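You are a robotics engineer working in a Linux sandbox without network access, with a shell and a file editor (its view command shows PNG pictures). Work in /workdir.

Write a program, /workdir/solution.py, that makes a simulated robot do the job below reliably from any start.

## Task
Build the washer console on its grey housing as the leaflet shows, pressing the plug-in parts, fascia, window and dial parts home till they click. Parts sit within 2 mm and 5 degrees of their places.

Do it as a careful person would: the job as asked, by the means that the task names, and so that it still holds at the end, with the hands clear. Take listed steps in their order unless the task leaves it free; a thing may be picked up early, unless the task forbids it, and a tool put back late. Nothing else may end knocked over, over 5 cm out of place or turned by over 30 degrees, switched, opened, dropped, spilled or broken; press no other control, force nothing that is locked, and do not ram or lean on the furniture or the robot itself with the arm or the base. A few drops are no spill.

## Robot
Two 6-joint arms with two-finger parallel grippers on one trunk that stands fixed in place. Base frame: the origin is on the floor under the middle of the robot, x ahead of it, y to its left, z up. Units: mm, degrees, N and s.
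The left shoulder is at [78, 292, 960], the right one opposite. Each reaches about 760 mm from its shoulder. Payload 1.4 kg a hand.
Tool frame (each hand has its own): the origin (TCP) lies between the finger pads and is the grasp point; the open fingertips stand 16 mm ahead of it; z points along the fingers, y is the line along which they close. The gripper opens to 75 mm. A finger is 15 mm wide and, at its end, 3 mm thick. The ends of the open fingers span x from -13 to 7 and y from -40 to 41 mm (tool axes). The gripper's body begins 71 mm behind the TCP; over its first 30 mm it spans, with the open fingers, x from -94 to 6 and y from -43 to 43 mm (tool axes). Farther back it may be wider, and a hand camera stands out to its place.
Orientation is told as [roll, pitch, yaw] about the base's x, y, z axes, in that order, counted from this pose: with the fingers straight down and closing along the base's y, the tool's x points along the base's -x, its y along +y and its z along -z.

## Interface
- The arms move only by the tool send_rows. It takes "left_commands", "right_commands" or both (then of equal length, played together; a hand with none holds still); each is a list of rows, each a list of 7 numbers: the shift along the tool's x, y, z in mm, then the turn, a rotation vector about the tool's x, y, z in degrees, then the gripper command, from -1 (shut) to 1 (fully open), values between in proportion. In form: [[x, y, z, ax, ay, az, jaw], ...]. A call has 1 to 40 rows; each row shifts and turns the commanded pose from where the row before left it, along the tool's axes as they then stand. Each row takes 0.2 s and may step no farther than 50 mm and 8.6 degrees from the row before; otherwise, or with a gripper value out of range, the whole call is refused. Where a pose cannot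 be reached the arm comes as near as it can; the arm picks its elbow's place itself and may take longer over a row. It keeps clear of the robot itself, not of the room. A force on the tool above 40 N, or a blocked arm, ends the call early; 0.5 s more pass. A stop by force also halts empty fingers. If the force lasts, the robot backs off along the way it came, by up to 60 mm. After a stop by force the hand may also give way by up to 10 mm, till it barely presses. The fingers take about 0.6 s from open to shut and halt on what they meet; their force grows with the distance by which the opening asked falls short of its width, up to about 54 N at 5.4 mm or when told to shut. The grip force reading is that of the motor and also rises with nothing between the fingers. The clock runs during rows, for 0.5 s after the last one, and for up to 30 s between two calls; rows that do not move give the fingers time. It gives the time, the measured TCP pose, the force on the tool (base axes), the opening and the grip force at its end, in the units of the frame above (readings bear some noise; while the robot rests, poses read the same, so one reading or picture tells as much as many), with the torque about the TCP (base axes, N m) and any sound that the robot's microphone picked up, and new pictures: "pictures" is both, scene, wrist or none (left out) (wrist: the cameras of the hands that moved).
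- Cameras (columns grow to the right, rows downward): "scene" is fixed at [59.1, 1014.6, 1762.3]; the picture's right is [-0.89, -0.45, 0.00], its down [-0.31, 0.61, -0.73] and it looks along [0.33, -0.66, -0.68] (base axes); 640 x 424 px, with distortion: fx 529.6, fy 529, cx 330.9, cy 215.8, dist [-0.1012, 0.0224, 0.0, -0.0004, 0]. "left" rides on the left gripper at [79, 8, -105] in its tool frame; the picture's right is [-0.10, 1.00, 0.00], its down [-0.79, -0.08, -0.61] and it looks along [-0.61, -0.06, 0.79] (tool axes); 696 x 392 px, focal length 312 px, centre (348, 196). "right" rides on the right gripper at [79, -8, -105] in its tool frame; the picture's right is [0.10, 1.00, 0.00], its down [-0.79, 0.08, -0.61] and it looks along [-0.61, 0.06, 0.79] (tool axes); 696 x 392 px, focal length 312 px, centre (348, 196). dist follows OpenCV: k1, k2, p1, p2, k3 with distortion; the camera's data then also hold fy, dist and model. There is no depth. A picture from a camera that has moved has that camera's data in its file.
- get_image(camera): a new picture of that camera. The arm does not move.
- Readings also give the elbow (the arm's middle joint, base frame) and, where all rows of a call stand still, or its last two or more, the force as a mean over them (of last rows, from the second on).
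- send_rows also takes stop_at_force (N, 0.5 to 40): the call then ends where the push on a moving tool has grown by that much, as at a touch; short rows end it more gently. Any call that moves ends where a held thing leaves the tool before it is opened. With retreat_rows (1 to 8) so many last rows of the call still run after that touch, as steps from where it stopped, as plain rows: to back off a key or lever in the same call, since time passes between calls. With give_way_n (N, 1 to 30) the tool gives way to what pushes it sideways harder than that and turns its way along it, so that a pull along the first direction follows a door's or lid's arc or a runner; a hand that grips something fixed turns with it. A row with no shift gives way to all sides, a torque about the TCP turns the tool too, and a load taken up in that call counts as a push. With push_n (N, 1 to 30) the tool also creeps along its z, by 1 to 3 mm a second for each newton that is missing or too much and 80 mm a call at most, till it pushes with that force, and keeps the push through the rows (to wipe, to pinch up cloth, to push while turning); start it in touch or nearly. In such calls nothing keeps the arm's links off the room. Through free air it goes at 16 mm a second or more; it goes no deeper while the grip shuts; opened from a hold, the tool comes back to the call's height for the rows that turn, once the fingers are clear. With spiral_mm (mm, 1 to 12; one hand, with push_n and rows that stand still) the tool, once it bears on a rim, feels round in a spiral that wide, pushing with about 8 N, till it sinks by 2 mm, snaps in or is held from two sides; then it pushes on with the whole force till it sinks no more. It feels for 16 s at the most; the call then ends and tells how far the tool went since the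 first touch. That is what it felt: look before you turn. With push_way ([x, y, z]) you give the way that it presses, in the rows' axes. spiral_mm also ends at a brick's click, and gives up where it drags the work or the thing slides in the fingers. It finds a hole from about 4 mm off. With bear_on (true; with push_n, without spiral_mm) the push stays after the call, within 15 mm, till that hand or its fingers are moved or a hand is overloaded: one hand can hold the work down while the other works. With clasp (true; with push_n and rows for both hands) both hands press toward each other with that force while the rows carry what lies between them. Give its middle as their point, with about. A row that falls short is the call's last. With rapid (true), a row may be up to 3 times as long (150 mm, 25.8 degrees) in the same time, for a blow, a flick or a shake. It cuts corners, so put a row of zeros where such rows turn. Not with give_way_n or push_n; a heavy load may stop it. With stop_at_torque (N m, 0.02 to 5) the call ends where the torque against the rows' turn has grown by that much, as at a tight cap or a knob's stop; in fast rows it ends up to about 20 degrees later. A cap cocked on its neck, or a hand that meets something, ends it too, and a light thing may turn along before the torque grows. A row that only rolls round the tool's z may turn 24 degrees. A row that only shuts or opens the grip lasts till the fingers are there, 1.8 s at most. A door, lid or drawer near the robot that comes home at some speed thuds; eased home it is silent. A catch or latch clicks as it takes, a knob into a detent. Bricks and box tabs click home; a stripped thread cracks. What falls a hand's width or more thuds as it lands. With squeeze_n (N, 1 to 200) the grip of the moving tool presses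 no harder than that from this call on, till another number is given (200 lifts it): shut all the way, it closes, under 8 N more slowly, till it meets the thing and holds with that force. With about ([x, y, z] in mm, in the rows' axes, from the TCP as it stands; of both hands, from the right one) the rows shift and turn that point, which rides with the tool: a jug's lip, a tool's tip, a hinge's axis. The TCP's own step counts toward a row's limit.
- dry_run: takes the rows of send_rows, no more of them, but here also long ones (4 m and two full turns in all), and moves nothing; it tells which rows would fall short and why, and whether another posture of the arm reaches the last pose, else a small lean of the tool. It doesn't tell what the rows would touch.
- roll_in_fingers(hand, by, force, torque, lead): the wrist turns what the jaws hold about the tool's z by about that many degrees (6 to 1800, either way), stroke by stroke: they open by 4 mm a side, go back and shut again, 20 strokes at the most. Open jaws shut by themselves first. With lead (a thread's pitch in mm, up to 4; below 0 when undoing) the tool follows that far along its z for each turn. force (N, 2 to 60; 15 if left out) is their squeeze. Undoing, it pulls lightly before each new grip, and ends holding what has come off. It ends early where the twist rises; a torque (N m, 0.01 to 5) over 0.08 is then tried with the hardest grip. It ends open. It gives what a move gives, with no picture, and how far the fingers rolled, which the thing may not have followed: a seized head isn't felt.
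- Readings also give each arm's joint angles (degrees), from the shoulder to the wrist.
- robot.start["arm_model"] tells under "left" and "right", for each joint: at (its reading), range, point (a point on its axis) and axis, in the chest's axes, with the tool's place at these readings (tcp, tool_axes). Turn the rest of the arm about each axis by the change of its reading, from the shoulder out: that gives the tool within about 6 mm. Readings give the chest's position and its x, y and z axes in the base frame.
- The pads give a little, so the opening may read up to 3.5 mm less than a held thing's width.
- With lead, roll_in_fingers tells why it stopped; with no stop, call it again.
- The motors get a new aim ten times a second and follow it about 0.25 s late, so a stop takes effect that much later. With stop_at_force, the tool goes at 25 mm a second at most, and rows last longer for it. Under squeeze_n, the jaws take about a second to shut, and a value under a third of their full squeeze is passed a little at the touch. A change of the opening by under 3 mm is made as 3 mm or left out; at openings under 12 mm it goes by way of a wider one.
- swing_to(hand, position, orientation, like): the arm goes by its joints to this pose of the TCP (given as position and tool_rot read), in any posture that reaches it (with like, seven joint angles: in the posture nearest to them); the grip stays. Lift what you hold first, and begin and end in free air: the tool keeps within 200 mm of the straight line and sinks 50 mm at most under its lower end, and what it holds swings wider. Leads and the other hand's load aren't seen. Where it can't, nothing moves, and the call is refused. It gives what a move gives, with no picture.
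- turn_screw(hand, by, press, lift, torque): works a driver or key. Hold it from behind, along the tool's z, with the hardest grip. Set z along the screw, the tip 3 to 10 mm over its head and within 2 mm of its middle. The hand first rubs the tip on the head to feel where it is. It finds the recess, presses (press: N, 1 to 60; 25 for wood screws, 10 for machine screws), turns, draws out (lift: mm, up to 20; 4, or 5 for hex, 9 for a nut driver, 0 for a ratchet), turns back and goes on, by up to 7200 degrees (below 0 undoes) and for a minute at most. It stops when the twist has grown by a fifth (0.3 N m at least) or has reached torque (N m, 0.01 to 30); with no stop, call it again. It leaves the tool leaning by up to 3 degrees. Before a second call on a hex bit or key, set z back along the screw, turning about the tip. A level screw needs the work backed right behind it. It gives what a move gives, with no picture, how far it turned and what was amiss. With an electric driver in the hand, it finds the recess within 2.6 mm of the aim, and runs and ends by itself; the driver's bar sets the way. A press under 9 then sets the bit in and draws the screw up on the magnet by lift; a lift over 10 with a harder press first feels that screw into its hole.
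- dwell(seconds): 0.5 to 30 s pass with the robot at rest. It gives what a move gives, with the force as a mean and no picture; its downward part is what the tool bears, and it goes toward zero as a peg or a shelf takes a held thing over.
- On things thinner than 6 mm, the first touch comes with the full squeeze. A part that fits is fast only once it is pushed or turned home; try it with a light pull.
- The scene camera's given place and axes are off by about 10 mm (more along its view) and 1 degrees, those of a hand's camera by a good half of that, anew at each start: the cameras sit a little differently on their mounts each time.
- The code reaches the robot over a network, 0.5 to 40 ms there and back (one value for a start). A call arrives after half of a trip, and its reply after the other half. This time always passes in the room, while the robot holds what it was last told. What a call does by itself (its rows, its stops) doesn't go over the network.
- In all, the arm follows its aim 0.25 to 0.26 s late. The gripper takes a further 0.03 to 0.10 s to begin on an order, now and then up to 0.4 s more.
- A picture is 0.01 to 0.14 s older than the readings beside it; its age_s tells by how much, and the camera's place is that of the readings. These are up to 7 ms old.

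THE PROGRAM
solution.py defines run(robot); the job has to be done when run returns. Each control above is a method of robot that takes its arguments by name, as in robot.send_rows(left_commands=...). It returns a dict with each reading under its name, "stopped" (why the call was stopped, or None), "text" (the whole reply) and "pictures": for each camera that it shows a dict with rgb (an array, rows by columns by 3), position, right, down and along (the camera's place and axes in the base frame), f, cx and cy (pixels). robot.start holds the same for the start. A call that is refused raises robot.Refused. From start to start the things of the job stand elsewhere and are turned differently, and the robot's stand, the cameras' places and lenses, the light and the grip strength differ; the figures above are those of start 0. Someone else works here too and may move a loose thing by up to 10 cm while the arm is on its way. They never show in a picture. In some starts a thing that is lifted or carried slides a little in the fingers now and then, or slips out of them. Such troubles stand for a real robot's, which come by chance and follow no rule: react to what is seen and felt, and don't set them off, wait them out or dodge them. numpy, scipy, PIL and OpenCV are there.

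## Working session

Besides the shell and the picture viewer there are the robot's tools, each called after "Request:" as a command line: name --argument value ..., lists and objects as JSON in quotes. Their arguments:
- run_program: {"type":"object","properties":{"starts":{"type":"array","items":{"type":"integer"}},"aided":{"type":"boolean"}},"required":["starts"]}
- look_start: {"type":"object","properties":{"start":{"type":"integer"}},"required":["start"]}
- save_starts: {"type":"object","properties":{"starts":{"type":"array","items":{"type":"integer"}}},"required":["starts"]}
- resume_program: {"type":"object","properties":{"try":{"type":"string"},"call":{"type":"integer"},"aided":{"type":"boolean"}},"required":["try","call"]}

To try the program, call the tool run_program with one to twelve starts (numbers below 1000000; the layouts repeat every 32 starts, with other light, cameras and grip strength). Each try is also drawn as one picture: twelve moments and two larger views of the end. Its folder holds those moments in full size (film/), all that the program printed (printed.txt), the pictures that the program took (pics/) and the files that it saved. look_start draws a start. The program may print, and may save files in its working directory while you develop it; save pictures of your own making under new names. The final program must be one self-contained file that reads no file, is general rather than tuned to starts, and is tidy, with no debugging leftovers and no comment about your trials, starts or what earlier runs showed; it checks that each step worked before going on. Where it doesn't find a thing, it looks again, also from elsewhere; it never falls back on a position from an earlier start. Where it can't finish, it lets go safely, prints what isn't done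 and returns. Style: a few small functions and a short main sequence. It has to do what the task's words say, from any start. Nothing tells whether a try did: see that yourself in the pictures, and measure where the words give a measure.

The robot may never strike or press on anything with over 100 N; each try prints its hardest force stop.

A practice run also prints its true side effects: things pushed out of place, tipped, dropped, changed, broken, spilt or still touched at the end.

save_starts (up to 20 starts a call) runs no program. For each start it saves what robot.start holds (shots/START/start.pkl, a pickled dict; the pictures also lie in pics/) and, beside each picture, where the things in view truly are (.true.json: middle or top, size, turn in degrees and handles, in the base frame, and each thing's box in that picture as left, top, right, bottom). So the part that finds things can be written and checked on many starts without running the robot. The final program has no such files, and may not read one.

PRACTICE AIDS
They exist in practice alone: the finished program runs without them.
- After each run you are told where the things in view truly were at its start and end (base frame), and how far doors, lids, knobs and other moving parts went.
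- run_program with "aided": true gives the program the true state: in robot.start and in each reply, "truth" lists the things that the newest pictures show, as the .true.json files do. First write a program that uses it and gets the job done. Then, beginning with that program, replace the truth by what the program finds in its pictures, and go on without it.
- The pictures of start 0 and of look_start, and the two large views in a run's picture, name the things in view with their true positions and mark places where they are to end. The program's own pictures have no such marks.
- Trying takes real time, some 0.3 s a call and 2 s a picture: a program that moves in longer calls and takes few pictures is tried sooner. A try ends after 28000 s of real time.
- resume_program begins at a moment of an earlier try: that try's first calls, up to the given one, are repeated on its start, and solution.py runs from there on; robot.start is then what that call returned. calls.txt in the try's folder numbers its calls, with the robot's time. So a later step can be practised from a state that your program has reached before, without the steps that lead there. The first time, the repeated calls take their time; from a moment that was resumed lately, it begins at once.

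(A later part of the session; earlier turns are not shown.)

```bash
cd /workdir; cat src/f_plan*
```

```text
# ---------------------------------------------------------------- room to move, and plans

ROBOT = Body([box(0, 0, 332, 860, 797, 856), box(0, 0, 130, 400, 700, 1300),
              disc(60, 300, 110, 700, 1000), disc(60, -300, 110, 700, 1000)], np.eye(4))
CORNER, CELLS = np.array([-200, -1000]), np.array([1300, 2000])


def widened(cells, by):
    return cv2.dilate(cells, cv2.getStructuringElement(cv2.MORPH_ELLIPSE, (2 * by + 1, 2 * by + 1)))


def cell_of(points):
    return tuple(np.moveaxis(np.clip((points[..., :2] - CORNER + 0.5).astype(int), 0, CELLS - 1), -1, 0))


def heights(body):
    """The cells under a body, and its height over each."""
    if not np.array_equal(getattr(body, "measured_at", None), body.pose):
        x, y = cell_of(body.corners())
        cells = slice(max(x.min() - 1, 0), x.max() + 2), slice(max(y.min() - 1, 0), y.max() + 2)
        grid = np.stack(np.meshgrid(*[np.arange(n)[s] for n, s in zip(CELLS, cells)], indexing="ij"), -1) + CORNER
        eye = np.r_[grid.mean((0, 1)), 9e4]
        rays = unit(np.c_[grid.reshape(-1, 2), np.full(grid.size // 2, TABLE)] - eye)
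        body.measured_at = body.pose.copy()
        body.heights = cells, (eye[2] + cast([body], eye, rays)[0] * rays[:, 2]).reshape(grid.shape[:2])
    return body.heights


class Relief:
    """How high the things stand over each square millimetre of the table."""

    def __init__(self, bodies):
        self.top = np.full(CELLS, TABLE, np.float32)
        for cells, height in map(heights, [ROBOT, *bodies]):
            self.top[cells] = np.maximum(self.top[cells], height)
        self.widened = functools.cache(functools.partial(widened, self.top))

    def room(self, poses, points, by):
        """For each pose, how far its points stay above all that stands within `by` of them."""
        out = [np.zeros(0)]
        for some in np.split(poses, range(500, len(poses), 500)):
            turns = some[:, :3, :3].transpose(0, 2, 1).astype(np.float32)
            at = points.astype(np.float32) @ turns + some[:, None, :3, 3]
            out.append((at[..., 2] - self.widened(by)[cell_of(at)]).min(1))
        return np.concatenate(out)


def leeway(arm, poses):
    """How many degrees the joints keep from their ends. Spare reach and the wrist's way to the body count too."""
    poses = inv(arm.stand()) @ poses
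    q, wrist = joints(arm.sign, poses), poses[..., :3, 3] - poses[..., :3, :3] @ WRIST_TO_TCP
    off_body = np.maximum(wrist[..., 0] - 234 + 0.5 * lean(poses), np.abs(wrist[..., 1]) - 490) / 3
    bent = q[..., 2] - STRAIGHT
    reach = np.where(bent > 0, (264 + FOREARM) * (1 - np.cos(np.radians(bent / 2))), bent)
    spare = np.minimum(q - arm.flaws[:6] - LOW, HIGH - q + arm.flaws[:6]).min(-1)
    return np.minimum(spare, np.minimum(off_body, 0.75 * reach - 1))


def lean(poses):
    return np.degrees(np.arccos(np.clip(-poses[..., 2, 2], -1, 1)))


def awkwardness(arm, relief, poses, openings, lift=50, gripping=True):
    """A cost for working at each tool pose: inf where the arm can't reach it or the hand would touch something."""
    cost, openings = np.full(len(poses), np.inf), np.broadcast_to(openings, len(poses))
    fair = np.flatnonzero((lean(poses) < 63) & (np.abs(poses[:, 2, 1]) < 0.45) | (not gripping))
    spare = np.minimum(leeway(arm, poses[fair]), leeway(arm, raised(poses[fair], lift)))
    for opening in np.unique(openings):
        chosen = (spare > 1) & (openings[fair] == opening)
        some, (close, sparse) = fair[chosen], hand_points(opening)
        tips, rest = relief.room(poses[some], close, 1), relief.room(poses[some], sparse, 9)
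        cramped = 0.3 * (relief.room(poses[some], close, 3) < 0.5) + 0.3 * np.exp(-tips.clip(0) / 1.5)
        cramped += np.exp(-rest.clip(0) / 6) + 0.5 * np.exp(-spare[chosen] / 8)
        blind = 0.5 * (relief.room(poses[some], np.linspace(arm.mount[:3, 3], 0, 12)[:-3], 3) < 0)
        barely = 3 * ((0.4 - tips).clip(0) + (3.5 - rest).clip(0) / 2 + (3 - spare[chosen]).clip(0))
        cost[some] = np.where((tips > -1.5) & (rest > 0), cramped + blind + barely, np.inf)
    for pose, weight in arm.setbacks:
        apart = (poses - pose)[:, :3] / [0.4, 0.4, 0.4, 25]
        cost += weight * np.exp(-np.sum(apart ** 2, axis=(1, 2)))
    return cost


def has_room(world, arm, place):
    """Whether the arm can bring the part that it holds to `place`."""
    tool, relief = (place @ inv(arm.in_hand))[None], world.relief(arm.held)
    close, sparse = hand_points(round(arm.width))
    return leeway(arm, tool)[0] > -1 and relief.room(tool, close, 0)[0] > -2.5 and relief.room(tool, sparse, 3)[0] > -1


def standing(part):
    """A part's pose when it is moved straight down to the table."""
    return raised(part.pose, TABLE - part.corners()[:, 2].min())


def resting(relief, part):
    """A part's pose when it is moved straight down onto what lies under it."""
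    return raised(part.pose, -relief.room(part.pose[None], part.kind.surface, 0)[0])


def headroom(relief, kind, place):
    """How far above its place a part keeps well clear of all that stands near."""
    return max(kind.entry + 20, 16 + kind.radius / 12 - relief.room(place[None], kind.surface, 6)[0])


@functools.cache
def grasps(kind):
    """The ways to hold a kind of part: the tool's poses in the part's frame, the widths, and a cost for each."""
    found, part = [], Body(kind.solids, np.eye(4))
    for (x, y, z, width, way, depth), spin in itertools.product(kind.grips, (90, -90)[:1 + (kind.turns == 1)]):
        points = np.vstack(hand_points(width + 4))
        for tilt in range(-180, 180, 5):
            pose = shift(x, y, z) @ turn(2, way + spin) @ turn(1, -tilt) @ DOWN @ shift(-1, 0, depth - 16)
            if part.distance(apply(pose, points)).min() > 0.5:
                found.append((pose, width, 0.3 / depth + 0.002 * width))
    return [np.array(column) for column in zip(*found)]


Move = collections.namedtuple("Move", "arm grasp width pick put final cost")


def ways_to_hold(arms, relief, kind, pose, slack):
    """For each arm and grasp: its cost with the part at `pose`, and the part's pose in its best turn about z."""
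    holds, widths, _ = grasps(kind)
    count = kind.turns if abs(pose[2, 2]) > 0.8 else min(kind.turns, 2)
    if count < kind.turns:
        pose = pose @ turn(2, heading((pose[2, 1], -pose[2, 0])))
    turned = np.array([pose @ turn(2, 360 * i / count) for i in range(count)])
    tools, openings = (turned[:, None] @ holds).reshape(-1, 4, 4), np.tile(np.minimum(widths + slack, 75), count)
    lift = max(50, headroom(relief, kind, pose))
    cost = np.hstack([(awkwardness(arm, relief, tools, openings, lift) + (lean(tools) / 90) ** 2).reshape(count, -1)
                      for arm in arms])
    return cost.min(0), turned[cost.argmin(0)]


def free_poses(world, relief, kind, levels):
    """Poses on bare table, spread over the reach of both arms, for a part that lies as in one of the poses `levels`."""
    room = ndimage.distance_transform_edt(((relief.top <= TABLE) & world.bare)[::4, ::4]) * 4
    poses = []
    for x, y, level in itertools.product((260, 380, 500), (-450, -300, -150, 0, 150, 300, 450), levels):
        near = 12 * lattice(range(-5, 6), range(-6, 7)) + (x, y)
        for yaw in range(0, 360 // kind.turns if abs(level[2, 2]) > 0.98 else 360, 30):
            pose = turn(2, yaw) @ shift(*-apply(level, kind.middle)[:2]) @ level
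            free = room[tuple(i // 4 for i in cell_of(near[:, None] + apply(pose, kind.surface[::7])[:, :2]))].min(1)
            if free.max() > 16:
                poses.append(shift(*near[np.argmax(np.minimum(free, 48) - 0.1 * length(near - (x, y)))]) @ pose)
    return np.reshape(poses, (-1, 4, 4))


def places_aside(world, relief, part):
    """Poses on bare table for a part, tilted as it is."""
    poses = free_poses(world, relief, part.kind, [standing(part)])
    count = part.kind.turns if abs(part.pose[2, 2]) > 0.98 else 1
    return np.vstack([poses @ turn(2, 360 * i / count) for i in range(count)])


def pinches(part):
    """Tool poses at a part's grips and all around its top, the widths between the pads there, and a cost for each."""
    points = apply(part.pose, part.kind.surface)
    middle = np.r_[part.middle()[:2], max(points[:, 2].mean(), points[:, 2].max() - 16)]
    if part.name == "board":  # its tall block leaves no room for a finger at the middle
        middle += 24 * part.pose[:3, 0]
    found = [(part.pose @ hold, width, cost - 0.5) for hold, width, cost in zip(*grasps(part.kind))]
    for yaw, roll, leaning in itertools.product(range(0, 360, 15), range(-20, 21, 10), range(-30, 56, 5)):
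        tool = shift(*middle) @ turn(2, heading(part.pose[:3, 0]) + yaw) @ turn(0, roll) @ turn(1, -leaning)
        tool = tool @ DOWN @ shift(-1, 0, -16)
        x, y, z = apply(inv(tool), points).T
        for depth in (-3, 0, 3, 6):
            held, near = (y[(np.abs(x) < 8) & (z < ahead + depth)] for ahead in (15, 20))
            if len(held) and np.ptp(near) < min(69, np.ptp(held) + 3):
                flat = min(np.mean(held < held.min() + 1), np.mean(held > held.max() - 1))
                cost = np.ptp(held) / 30 + abs(roll) / 20 - depth / 12 - flat ** 0.5
                found.append((tool @ shift(0, (held.min() + held.max()) / 2, depth), round(np.ptp(held)), cost))
    return [np.array(column) for column in zip(*found)]


def rough_move(world, part):
    """A move, if any, that only brings a part to a better spot, held across its middle in any way that the hand can.

    A long part that stands on its edge is set down tipped, so that it comes to lie flat.
    """
    relief, (tools, widths, skew) = world.relief(part), pinches(part)
    openings, tip = np.minimum(widths + 9, 75), -42 * np.round(part.pose[2, 1] / 1.7) * part.kind.long
    cost = np.array([awkwardness(arm, relief, tools, openings) + skew for arm in world.arms])
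    puts = places_aside(world, relief, Thing(part.name, part.pose @ turn(0, tip)))
    ranked = np.c_[np.unravel_index(np.argsort(cost, axis=None), cost.shape)][:np.isfinite(cost).sum()]
    clear = ((side, number) for side, number in ranked
             if part.distance(apply(tools[number], hand_points(openings[number])[0])).min() > 0.5)
    for side, number in itertools.islice(clear, 60):
        arm, grasp = world.arms[side], inv(part.pose) @ tools[number]
        worth = awkwardness(arm, relief, puts @ grasp, openings[number], gripping=not tip)
        worth += np.abs(length(puts[:, :2, 3] - [60, 300 * arm.sign]) - 380) / 150
        if np.isfinite(worth.min(initial=np.inf)):
            return Move(arm, grasp, widths[number], part.pose, puts[worth.argmin()], False, cost[side, number])
    return None


def next_move(world, part, goal):
    """The first move on the best way to `goal`, if any: straight there, or to a bare spot for a new grip."""
    kind, arms = part.kind, world.arms
    relief = world.relief(part)
    holds, widths, grasp_cost = grasps(kind)
    first, picks = ways_to_hold(arms, relief, kind, part.pose, 9)
    to_go, puts = ways_to_hold(arms, relief, kind, raised(goal, kind.loose), 4)
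    to_go, final = 2 * to_go + np.tile(grasp_cost, 2), np.ones(len(first), bool)
    levels = [raised(rest, TABLE) for rest in kind.rests + kind.tips * bool(part.pose[2, 2] < 0.5)]
    if (first + to_go).min() > 1.5 and len(stops := free_poses(world, relief, kind, levels)):
        cost, poses = (np.array(a) for a in zip(*[ways_to_hold(arms, relief, kind, stop, 9) for stop in stops]))
        detour = np.array([length(stop[:3, 3] - part.middle()) + length((stop - goal)[:3, 3]) for stop in stops]) / 3000
        for _ in range(4):
            through = cost + ((cost + to_go).min(1) + 1 + detour)[:, None] + np.tile(grasp_cost, 2)
            better = np.flatnonzero(through.min(0) < to_go)
            to_go[better], final[better] = through.min(0)[better], False
            puts[better] = poses[through.argmin(0)[better], better]
    best = np.argmin(first + to_go)
    if not np.isfinite(first[best] + to_go[best]):
        return rough_move(world, part)
    side, number = divmod(best, len(holds))
    return Move(arms[side], holds[number], widths[number], picks[best], puts[best], final[best], first[best])


def way_to_poke(world, part, point):
    """The arm, its pose and the opening with which the fingertips press best on the top of a part."""
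    relief, top = world.relief(part), apply(part.pose, (*point, part.kind.height))
    width = part.kind.grips[0][3] if part.kind.turns == ROUND else min(grip[3] for grip in part.kind.grips)
    opening = round(min(0.68 * width, width - 10))
    tools = np.array([hand_pose(top, yaw, leaning) @ shift(-1 - 5 * np.sign(leaning), 0, -16)
                      for yaw in range(0, 360, 15) for leaning in range(-20, 50, 10)])
    cost = np.array([awkwardness(arm, relief, tools, opening) + (lean(tools) / 60) ** 2 for arm in world.arms])
    if not np.isfinite(cost.min()):
        raise Trouble(f"no way to press the {part.name}")
    side, number = np.unravel_index(cost.argmin(), cost.shape)
    return world.arms[side], tools[number], opening


def way_to_drag(world, part):
    """The arm, its pose and the pull, if any, with which the shut fingers draw a part to a better spot."""
    relief, middle = world.relief(part), part.middle()
    arm = world.arms[int(middle[1] < 0)]
    outward = middle[:2] - [60, 300 * arm.sign]
    size = np.max((part.corners() - middle)[:, :2] @ unit(outward))
    ways = lattice((8, 5, 2, -3, -8, -14), range(-20, 21, 10), range(0, 75, 5), range(-90, 91, 15))
    tools = np.array([shift(*middle) @ turn(2, heading(outward)) @ hand_pose((size + beyond, 0, 0), yaw, leaning)
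                      @ turn(2, spin) @ shift(-1, 0, -16) for beyond, yaw, leaning, spin in ways])
    tools[:, 2, 3] -= Relief([part]).room(tools, hand_points(6)[0], 0)
    trouble = functools.partial(awkwardness, arm, relief, openings=6, lift=30, gripping=False)
    cost = trouble(tools) - ways[:, 0] / 8 + np.abs(ways[:, 2:]).sum(1) / 300
    tools, cost = tools[np.isfinite(cost)], cost[np.isfinite(cost)]
    pulls = [apply(turn(2, way), (-70 * unit(outward) @ np.eye(2, 3))) for way in range(0, 360, 20)]
    for pull in sorted(pulls, key=lambda pull: abs(length(outward + pull[:2]) - 400)) if len(tools) else ():
        steps = np.array([shift(*pull * share) for share in np.linspace(0.15, 1, 7)])
        on_way, at_end = (relief.room(steps @ part.pose, part.kind.surface, by) for by in (1, 12))
        if world.table[cell_of(middle + 1.4 * pull)] and min(*on_way, at_end[-1]) > -1:
            total = cost + np.max([trouble(step @ tools) for step in steps], axis=0)
            if np.isfinite(total.min()):
                return arm, tools[total.argmin()], pull
    return None


def hand_pose(position, yaw=0, leaning=0):
    return shift(*position) @ turn(2, yaw) @ turn(1, -leaning) @ DOWN


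def ready_pose(arm, way, out=330, z=900):
    """The hand over the table, `out` from the arm's foot along the heading `way`."""
    return shift(60, 300 * arm.sign) @ turn(2, way) @ hand_pose((out, 0, z))


def route(arm, relief, stations, slack):
    """Poses through the stations, by the joints' shortest way, lifted over what stands there. None if it can't be."""
    stand = arm.stand()
    angles = joints(arm.sign, inv(stand) @ np.array(stations))
    path = stand @ np.array([links(arm.sign, q)[-1] for a, b in itertools.pairwise(angles)
                             for q in np.linspace(a, b, int(np.abs(b - a).max() / 2.5) + 2)])
    close, sparse = hand_points(round(arm.width))
    points = np.vstack([close[::5], sparse] + ([apply(arm.in_hand, skin(arm.held.solids, 15))] if arm.held else []))
    margin = 20 + (arm.held.kind.radius / 8 if arm.held else 0)
    lift = ndimage.maximum_filter1d((margin - relief.room(path, points, 18)).clip(0, 170), 5)
    for _ in range(14):
        lifted = path + lift[:, None, None] * (shift(z=1) - np.eye(4))
        lift *= np.where(leeway(arm, lifted) > -3, 1, 0.87)
    if np.any(relief.room(lifted[2:-2], points, 6 - slack // 2) < 4) or np.any(leeway(arm, lifted[2:]) < -6 - slack):
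        return None
    rise, sink = ([lifted[end]] * 2 * int(lift[end] > 0) for end in (0, -1))
    return [*rise, *lifted[:-1:3], lifted[-1], *sink, stations[-1]]


def clear_route(world, arm, pose, slacks=(0,)):
    """Poses that take the hand to `pose` over the things and clear of the other arm. Slack lessens the margins."""
    other, here, relief = world.other(arm), arm.tool(), world.relief(arm.held)
    ways = [-arm.sign * joints(arm.sign, end)[0] for end in (arm.told, pose)]
    detours = [[], [ready_pose(arm, np.mean(ways), 380)]]
    detours += [[ready_pose(arm, way, out, z) for way in ways] for out, z in ((380, 900), (260, 940), (450, 940))]
    for slack, by_way_of in itertools.product(slacks, detours):
        path, least = route(arm, relief, [here, *by_way_of, pose], slack), min(15, arm.gap(here, other) - 3) - 3 * slack
        if path and min(arm.gap(step, other) for step in path) > least and arm.can_follow(path):
            return path
    raise Trouble(f"no clear way for the {arm.side} arm")


def travel(world, arm, pose):
    """Takes the hand to a pose. The other arm goes out of the way first, unless it holds something."""
    other = world.other(arm)
    for order in () if other.held else ([other], [arm, other]):
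        with contextlib.suppress(Trouble):
            for each in order:
                park(world, each)
            break
    if length((arm.tool() - pose)[:3, 3]) > 80:
        arm.drift = np.eye(4)
    arm.glide(clear_route(world, arm, pose, (0, 6) if arm.held else (0,)))


def park(world, arm):
    pose = ready_pose(arm, 50 * arm.sign, 280, 920)
    if length((arm.tool() - pose)[:3, 3]) > 30:
        arm.drift = np.eye(4)
        arm.glide(clear_route(world, arm, pose, (0, 6)))


def viewpoints(world, arm, point, ups, outs=(120, 150, 190, 240, 300, 380)):
    """Poses of the hand, clear of the things, in which its camera shows a point; and the camera's places."""
    eyes = point + [apply(turn(2, way), (out, 0, up)) for way, out, up in lattice(range(0, 360, 15), outs, ups)]
    stances = [hand_pose((0, 0, 0), yaw, leaning) @ shift(*-arm.mount[:3, 3])
               for yaw, leaning in lattice(range(-36, 37, 12), range(-20, 51, 10))]
    poses = np.array([shift(*eye) @ turn(2, heading(point - eye)) for eye in eyes])[:, None] @ stances
    poses, eyes = poses.reshape(-1, 4, 4), np.repeat(eyes, len(stances), axis=0)
    x, y, z = np.einsum("nji,nj->in", (poses @ arm.mount)[:, :3, :3], point - eyes)
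    across, down = np.abs(x / z), y / z
    in_picture = (across < 0.8) & (down > -0.42) & (down < np.clip(across - 0.35, -0.15, 0.3))
    fair, relief = np.flatnonzero(in_picture & (leeway(arm, poses) > 6)), world.relief(world.other(arm).held)
    fair = fair[relief.room(poses[fair], np.vstack(hand_points(8))[::3], 20) > 25]
    fair = fair[np.argsort(across[fair])]
    return poses[fair], eyes[fair]


def watch_poses(world, arm, holder, place):
    """Poses from which `arm` sees well, from the side, how the other arm's load meets its place, the best first."""
    part, work = holder.held, place @ inv(holder.in_hand)
    marks = apply(raised(place, part.kind.entry), part.kind.foot)
    bodies = [thing for thing in world.things if thing is not part]
    bodies += [Body(finger_solids(holder.width) + PALM, raised(work, part.kind.entry)),
               Body(part.solids, raised(place, part.kind.entry))]
    poses, eyes = viewpoints(world, arm, marks.mean(0), (115, 150, 200))
    sights, own = marks.mean(0) - eyes, unit(marks.mean(0) - (work @ holder.mount)[:3, 3])
    worth = length(np.cross(unit(sights), own)) * length(unit(sights)[:, :2]) ** 0.5 / length(sights)
    found = {}
    for number in np.argsort(-worth, kind="stable"):
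        if len(found) > 2 and worth[number] < max(seen for seen, _ in found.values()):
            break
        eye, to = tuple(eyes[number]), marks - eyes[number]
        if eye not in found and min(arm.gap(poses[number], holder, raised(work, up)) for up in (0, 50)) > 25:
            shown = cast(bodies, eyes[number], unit(to))[0] > length(to) - 2 * part.kind.foot_size
            found[eye] = worth[number] * (shown.mean() + 0.1), poses[number]
    return [pose for _, pose in sorted(found.values(), key=lambda pair: -pair[0])]
```

```bash
cd /workdir; cat src/c_parts*
```

```text
# ---------------------------------------------------------------- the things of the job
# Each is modelled as it stands when built in: x toward the dial, y away from the keys, z up from its foot.

BLUE_TOP, SIDE_LIGHT = np.array([103.0, 120, 139]), np.array([0.42, 0.445, 0.47])
BLACK, DARK, GREY, WHITE = (45, 46, 46), (61, 63, 63), (134, 139, 140), (222, 226, 227)
PAPER, CREAM, CHROME, SMOKED, HAZY = (230, 226, 208), (214, 212, 193), (175, 177, 175), (62, 78, 78), (60, 62, 66)
BRASS, PINK, GREEN, PURPLE = (160, 138, 75), (200, 159, 161), (58, 105, 72), (78, 69, 102)
ORANGE, YELLOW, TEAL, NAVY, SLATE = (198, 112, 57), (203, 182, 66), (94, 182, 178), (60, 83, 133), (86, 90, 92)
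MIRROR = (100, 100, 100)  # an upright mirror shows what lies under it, as if it were clear
SEE_THROUGH = {SMOKED: 0.25, HAZY: 0.72, MIRROR: 0.95}
KEY_COLOURS = {"red": (177, 64, 62), "blue": (60, 101, 168), "grey": (141, 146, 150), "green": (68, 152, 86)}
KEYS = [(-63.5 + 21 * (i - 2.5), -11.5) for i in range(6)]
GLOSS = {MIRROR: 1, HAZY: 0.6, KEY_COLOURS["grey"]: 0.6}  # how much an edge counts whose colours are not as expected
PIN = (79, 16)  # the red pin that tells the housing's ends apart
ROUND = 24


class Kind:
    """A kind of thing.

    turns: in how many ways it can be turned about z and look the same
    rests: the tilts, about x and then y, in which it can lie, the likeliest first
    falls: more tilts, in which a fall may leave it
    tips: tilts in which it may be let go, to topple a step nearer to upright
    grips: where the pads go (x, y, z), the width there, the closing line's heading and the fingers' depth
    entry: how far above its place it first meets what takes it
    loose: how far above its place it may be let go
    rough: it only stands in the way, and is not modelled closely
    lifts: how far above the table it may lie
    vague: how far its colours may differ from the model's
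    """

    def __init__(self, solids, colour, turns=1, rests=((0, 0),), grips=(), entry=0, loose=0,
                 rough=False, lifts=(0,), vague=1, falls=(), tips=()):
        self.solids, self.colour, self.turns, self.grips = solids, np.array(colour, float), turns, grips
        self.entry, self.loose, self.rough, self.lifts, self.vague = entry, loose, rough, lifts, vague
        corners = np.vstack([solid.corners for solid in solids])
        self.middle = (corners.min(0) + corners.max(0)) / 2
        self.radius, self.height = length(corners - self.middle).max(), corners[:, 2].max()
        self.large = bool(self.radius > 60)
        self.long = self.large and np.ptp(corners[:, 1]) < 70
        self.level = 0 if rough else solids[0].corners[:, 2].max() if self.large else 9 if self.height > 25 else 5
        self.bulk = np.prod(np.sort(np.ptp(corners, axis=0))[1:]) * (0.8 if turns == ROUND else 1)
        self.skin, points = skin(solids[:1], 40), skin(solids, 1 + self.radius / 15)
        self.surface = points[Body(solids, np.eye(4)).distance(points) < 0.3]
        self.foot = corners[corners[:, 2] < 0.1]
        self.foot_size = np.ptp(self.foot[:, :2], axis=0).min() / 2
        self.rests, self.falls, self.tips = ([self.tilted(x, y) for x, y in tilts] for tilts in (rests, falls, tips))

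    def tilted(self, x, y):
        """Its pose on level ground at the origin."""
        pose = turn(1, y) @ turn(0, x) @ shift(*-self.middle)
        return raised(pose, -Body(self.solids, pose).corners()[:, 2].min())


def socket(x, y, outside, inside, top):
    shape = box if len(outside) == 2 else disc
    return shape(x, y, *outside, 1.6, top, BLACK, [shape(x, y, *inside, 1.6, top)])


def tube(outside, inside, z0, z1, colour):
    return disc(0, 0, outside, z0, z1, colour, [disc(0, 0, inside, z0, z1)])


def board_solids():
    return ([box(0, 0, 281, 47, 0, 1.6, GREEN, [disc(*PIN, 5.4, 0, 1.6)])]
            + [disc(x, y, 8.7, 1.6, 3.4, DARK) for x, y in KEYS]
            + [disc(x, -11.5, 4.2, 1.6, 16.2, CREAM) for x in (-131.5, 4.5)]
            + [socket(x, 12.3, (17, 11.8), (11.6, 6.5), 6.9) for x in (-118, -84)]
            + [socket(-52, 12.3, (18, 10), (13.1, 4.5), 6.9), socket(-25, 12.3, (13.7,), (7.2,), 6.9),
               socket(46, 5.9, (31.2, 9.5), (27.3, 4.2), 13.8), socket(110, 0, (24.7,), (11.8,), 6.6),
               box(5, 12.4, 21.5, 18, 1.6, 21, NAVY), box(5, 12.4, 13.6, 18.3, 1.6, 21.2, (195, 160, 75))])


def housing_solids():
    return ([box(0, 0, 294, 60, 0, 3.3, GREY), box(0, 0, 288.3, 54.3, 3.3, 11, GREY, [box(0, 0, 282, 48, 3.3, 11)]),
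             disc(*PIN, 4.8, 3.3, 16, KEY_COLOURS["red"])]
            + [box(x, 0, 4.1, 48, 3.3, 8, GREY) for x in (-135, -85, -35, 20, 60, 110, 135)])


def fascia_solids():
    holes = [disc(x, y, 15.4, 30, 33) for x, y in KEYS]
    holes += [disc(110, 0, 31.6, 30, 33), box(46, 0, 51.8, 27.7, 30, 33), box(0, 0, 289, 55, 0, 30.01)]
    return [box(0, 0, 294.2, 60.2, 0, 33, WHITE, holes)]


def frame_solids():
    holes = [disc(x + 63.5, 0, 14.4, 0, 11.5) for x, _ in KEYS] + [disc(x, 0, 5, 0, 11.5) for x in (-68, 68)]
    return [box(0, 0, 147.2, 22.3, 0, 11.5, CREAM, holes)]


def display_solids():
    loops = [(x, y) for x in (-10.95, 2.5, 13.95) for y in (-3.55, 3.55)]
    return ([box(0, 0, 49.4, 23.5, 6.5, 15.5, (200, 200, 195)), box(0, 0, 49.41, 23.51, 15.4, 15.6, BLACK),
             box(0, 5.9, 25.2, 3.4, 0, 6.5, BRASS), disc(-20.4, 5.3, 4, 15.6, 15.7, KEY_COLOURS["red"])]
            + [box(x, y, 8, 9.1, 15.6, 15.7, (170, 178, 172), [box(x, y, 4.7, 5.1, 15.65, 15.7)]) for x, y in loops])


def plug_in(long, wide, plug, colour):
    solids = [box(0, 0, long, wide, 5.4, 19.3, colour), box(0, 0, *plug, 0, 5.4, BRASS)]
    grips = [(0, 0, 14.5, long, 0, 4), (0, 0, 13, long, 0, 2), (0, 0, 15.5, wide, 90, 4)]
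    return Kind(solids, colour, 2, ((90, 0), (0, 0), (0, 90), (180, 0)), grips, entry=5.3, tips=((112, 0),))


def lid(solids, colour, turns, grips, vague=1, falls=((90, 0),)):
    """A flat part with a short spigot under it."""
    return Kind(solids, colour, turns, grips=grips, entry=3, loose=1.5, vague=vague,
                falls=falls, tips=((90, 0), (55, 0)))


def key(colour):
    grips = [(0, 0, 24, 14, 0, 4), (0, 0, 22, 14, 0, 2)]
    return Kind([disc(0, 0, 13.5, 0, 28.4, colour)], colour, ROUND, ((0, 0), (90, 0)), grips, entry=10, loose=3)


def wedge(wide, deep, high, colour):
    corners = [(x, y, z) for x in (-wide / 2, wide / 2) for y, z in ((0, 0), (deep / 2, high), (deep, 0))]
    return hull(corners, [(0, 3), (0, 1), (3, 4), (1, 4), (1, 2), (4, 5), (2, 5)], colour)


KINDS = {
    "housing": Kind(housing_solids(), GREY),
    "board": Kind(board_solids(), GREEN, grips=[(5, 12.4, 15, 21.5, 0, 7), (5, 12.4, 15, 18, 90, 7)],
                  entry=11, lifts=(0, 12), falls=((-96, 0),)),
    "key frame": Kind(frame_solids(), CREAM, 2, ((0, 0), (90, 0)), [(0, 0, 8, 22, 90, 4)], entry=15),
    "relay": plug_in(18.7, 14.6, (11, 4.2), ORANGE),
    "capacitor": plug_in(17.8, 10.6, (12.1, 2.5), YELLOW),
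    "buzzer": Kind([disc(0, 0, 13.8, 5.5, 15.3, SLATE), disc(0, 0, 6.6, 0, 5.5, BRASS)], SLATE, ROUND,
                   ((0, 0), (90, 0), (180, 0)), [(0, 0, 11.5, 14, 0, 4), (0, 0, 11.5, 14, 0, 2), (0, 0, 9, 14, 0, 2)],
                   entry=5.3, tips=((108, 0),)),
    "display": Kind(display_solids(), BLACK, 1, ((22, 0), (-55, 0), (90, 0), (-90, 0), (180, 0)),
                    [(0, 0, 12, 50, 0, 4), (0, 0, 12, 50, 0, 2), (0, 0, 12, 24, 90, 4), (0, 0, 12, 24, 90, 2),
                     (0, 0, 9, 50, 0, 1.9)], entry=6, vague=1.5, tips=((100, 0), (-100, 0))),
    "rotor": Kind([disc(0, 0, across, z0, z1, PURPLE) for across, z0, z1 in
                   ((24.7, 5.5, 16.2), (11, 0, 5.5), (13.7, 16.2, 33.2), (8.2, 33.2, 42.6))], PURPLE, ROUND,
                  ((107, 0), (0, 0), (38, 0)), [(0, 0, 27, 14, 0, 5), (0, 0, 27, 14, 0, 2), (0, 0, 12, 25, 0, 4)],
                  entry=5.3),
    "light ring": Kind([tube(41, 25.6, 0, 21.6, TEAL)], TEAL, ROUND, ((0, 0), (90, 0)),
                       [(0, 0, 16, 41, 0, 6)], entry=17),
    "fascia": Kind(fascia_solids(), WHITE, grips=[(0, 0, 22, 60, 90, 9), (84, 0, 31.4, 26, 0, 5)], entry=8.5,
                   falls=((90, 0), (-90, 0))),
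    "window": lid([box(0, 0, 57.7, 33.4, 3, 8.4, HAZY), hull(box(0, 0, 52.4, 27.9, 0, 3).corners, [], SMOKED)],
                  DARK, 2, [(0, 0, 6, 34, 90, 2), (0, 0, 6, 58, 0, 2)], vague=2),
    "bezel": lid([tube(44.6, 24.4, 3, 8.4, MIRROR), tube(30, 24.4, 0, 3, MIRROR),
                  cone(44.8, 41.3, 8.4, 10.6, CHROME, [disc(0, 0, 24.4, -50, 10.6)])],
                 CHROME, ROUND, [(0, 0, 6.5, 45, 0, 3), (0, 0, 6.5, 45, 0, 2)], vague=1.3),
    "knob": Kind([disc(0, 0, 33.6, 0, 18, WHITE, [disc(0, 0, 22.4, 13.3, 18)])], WHITE, ROUND,
                 ((0, 0), (90, 0), (180, 0)), [(0, 0, 12, 34, 0, 5), (0, 0, 8, 34, 0, 3)], entry=10, tips=((102, 0),)),
    "cap": lid([disc(0, 0, 29.2, 3, 8.7, NAVY), disc(0, 0, 21, 0, 3, NAVY), cone(29.2, 26, 8.7, 10.5, NAVY)],
               NAVY, ROUND, [(0, 0, 6.5, 29, 0, 3), (0, 0, 6.5, 29, 0, 2), (0, 0, 4.5, 29, 0, 1.9)],
               falls=((90, 0), (180, 0))),
    **{name + " key": key(colour) for name, colour in KEY_COLOURS.items()},
    "plug tray": Kind([box(0, 0, 150, 104, 0, 12.2, PINK, [
        box(-50, -30, 12.2, 7.1, 4, 12.2), box(0, -30, 12.2, 7.1, 4, 12.2), box(50, -30, 13.3, 5.1, 4, 12.2),
        box(-30, 31, 27.5, 5.5, 4, 12.2), disc(50, 25, 8, 4, 12.2)])], PINK),
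    "dial tray": Kind([box(0, 0, 156, 116, 0, 12.2, PINK, [
        disc(-40, 30, 32.8, 4, 12.2), disc(-40, -33, 13.1, 4, 12.2), disc(40, -33, 22.8, 4, 12.2),
        box(37, 31, 52, 28, 10, 12.2)])], PINK),
    "board rest": Kind([box(0, 0, 169, 12, 0, 4, DARK)] + [box(x, 0, 11.6, 35.4, 0, 11.4, DARK) for x in (-90, 90)],
                       DARK, 2),
    "leaflet": Kind([wedge(421, 294, 263, PAPER)], PAPER, 2, rough=True),
    "bin": Kind([box(0, 0, 230, 150, 0, 124, DARK), box(-115, 0, 2, 107, 34, 60, (255, 255, 255))],
                BLACK, rough=True, vague=2.2),
}

# The leaflet's steps: the part, what takes it, its place there, and where it is pressed till it clicks.
STEPS = [
    ("board", "housing", (0, 0, 8), None),
    ("key frame", "board", (-63.5, -11.5, 1.6), None),
    ("relay", "board", (-118, 12.3, 1.7), (0, 0)),
    ("relay", "board", (-84, 12.3, 1.7), (0, 0)),
    ("capacitor", "board", (-52, 12.3, 1.7), (0, 0)),
    ("buzzer", "board", (-25, 12.3, 2), (0, 0)),
    ("display", "board", (46, 0, 7.8), (0, 6)),
    ("rotor", "board", (110, 0, 2), (0, 0)),
    ("light ring", "board", (110, 0, 1.6), None),
    *[(colour + " key", "board", (x, y, 4), None)
      for colour, (x, y) in zip(("red", "blue", "grey", "grey", "grey", "green"), KEYS)],
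    ("fascia", "housing", (0, 0, 3.3), (0, 0)),
    ("window", "fascia", (46, 0, 30.2), (0, 0)),
    ("bezel", "fascia", (110, 0, 30), (0, 0)),
    ("knob", "rotor", (0, 0, 33.5), (0, 0)),
    ("cap", "knob", (0, 0, 15), (0, 0)),
]


class Thing(Body):
    """A thing on the table or in a hand. `host` is what it has been built onto.

    `alarms` counts how often it seemed to have moved, and then was found at the same place.
    """

    def __init__(self, name, pose, kind=None, fallen=False):
        self.name, self.kind, self.fallen, self.host, self.alarms = name, kind or KINDS[name], fallen, None, 0
        super().__init__(self.kind.solids, pose)

    def middle(self):
        return apply(self.pose, self.kind.middle)


# ---------------------------------------------------------------- the gripper, in the tool's frame

FINGER = np.array([(16, -4, 2.9), (-10.7, -26, 7.6), (-53, -54, 25)])  # along it: z, rear edge's x, thickness
PALM = [box(-43.5, 0, 101, 90, -110, -53, BLACK), box(-44, 0, 70, 70, -200, -110, BLACK),
        box(83, 0, 24, 44, -134, -108, BLACK), box(40, 0, 70, 36, -150, -120, BLACK)]


def finger_solids(width):
    solids = []
    for side, piece in itertools.product((-1, 1), (0, 1)):
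        corners = [(x, side * (width / 2 + y), z) for z, rear, thick in FINGER[piece:piece + 2]
                   for x, y in ((6, 0), (6, thick), (rear, thick / 2), (rear, 0))]
        solids.append(hull(corners, [(1, 5), (3, 7), (0, 4)] + [(0, 1), (0, 3)] * (piece == 0), (60, 60, 60)))
    return solids


def finger_points(width, levels, spacing):
    points = []
    for z in levels:
        rear, thick = (np.interp(-z, -FINGER[:, 0], FINGER[:, i]) for i in (1, 2))
        points += [(x, side * (width / 2 + y), z) for side in (-1, 1)
                   for x in np.linspace(rear, 6, int((6 - rear) / spacing) + 2)
                   for y in np.linspace(0, thick, int(thick / spacing / 1.5) + 2)]
    return np.array(points)


@functools.cache
def hand_points(width):
    """Close points on the fingers' ends, and sparse ones on the rest of the hand."""
    return (finger_points(width, np.arange(16, -15, -3), 3),
            np.vstack([finger_points(width, np.linspace(-20, -53, 4), 12), skin(PALM[::2], 16), skin(PALM[1::2], 25)]))
```

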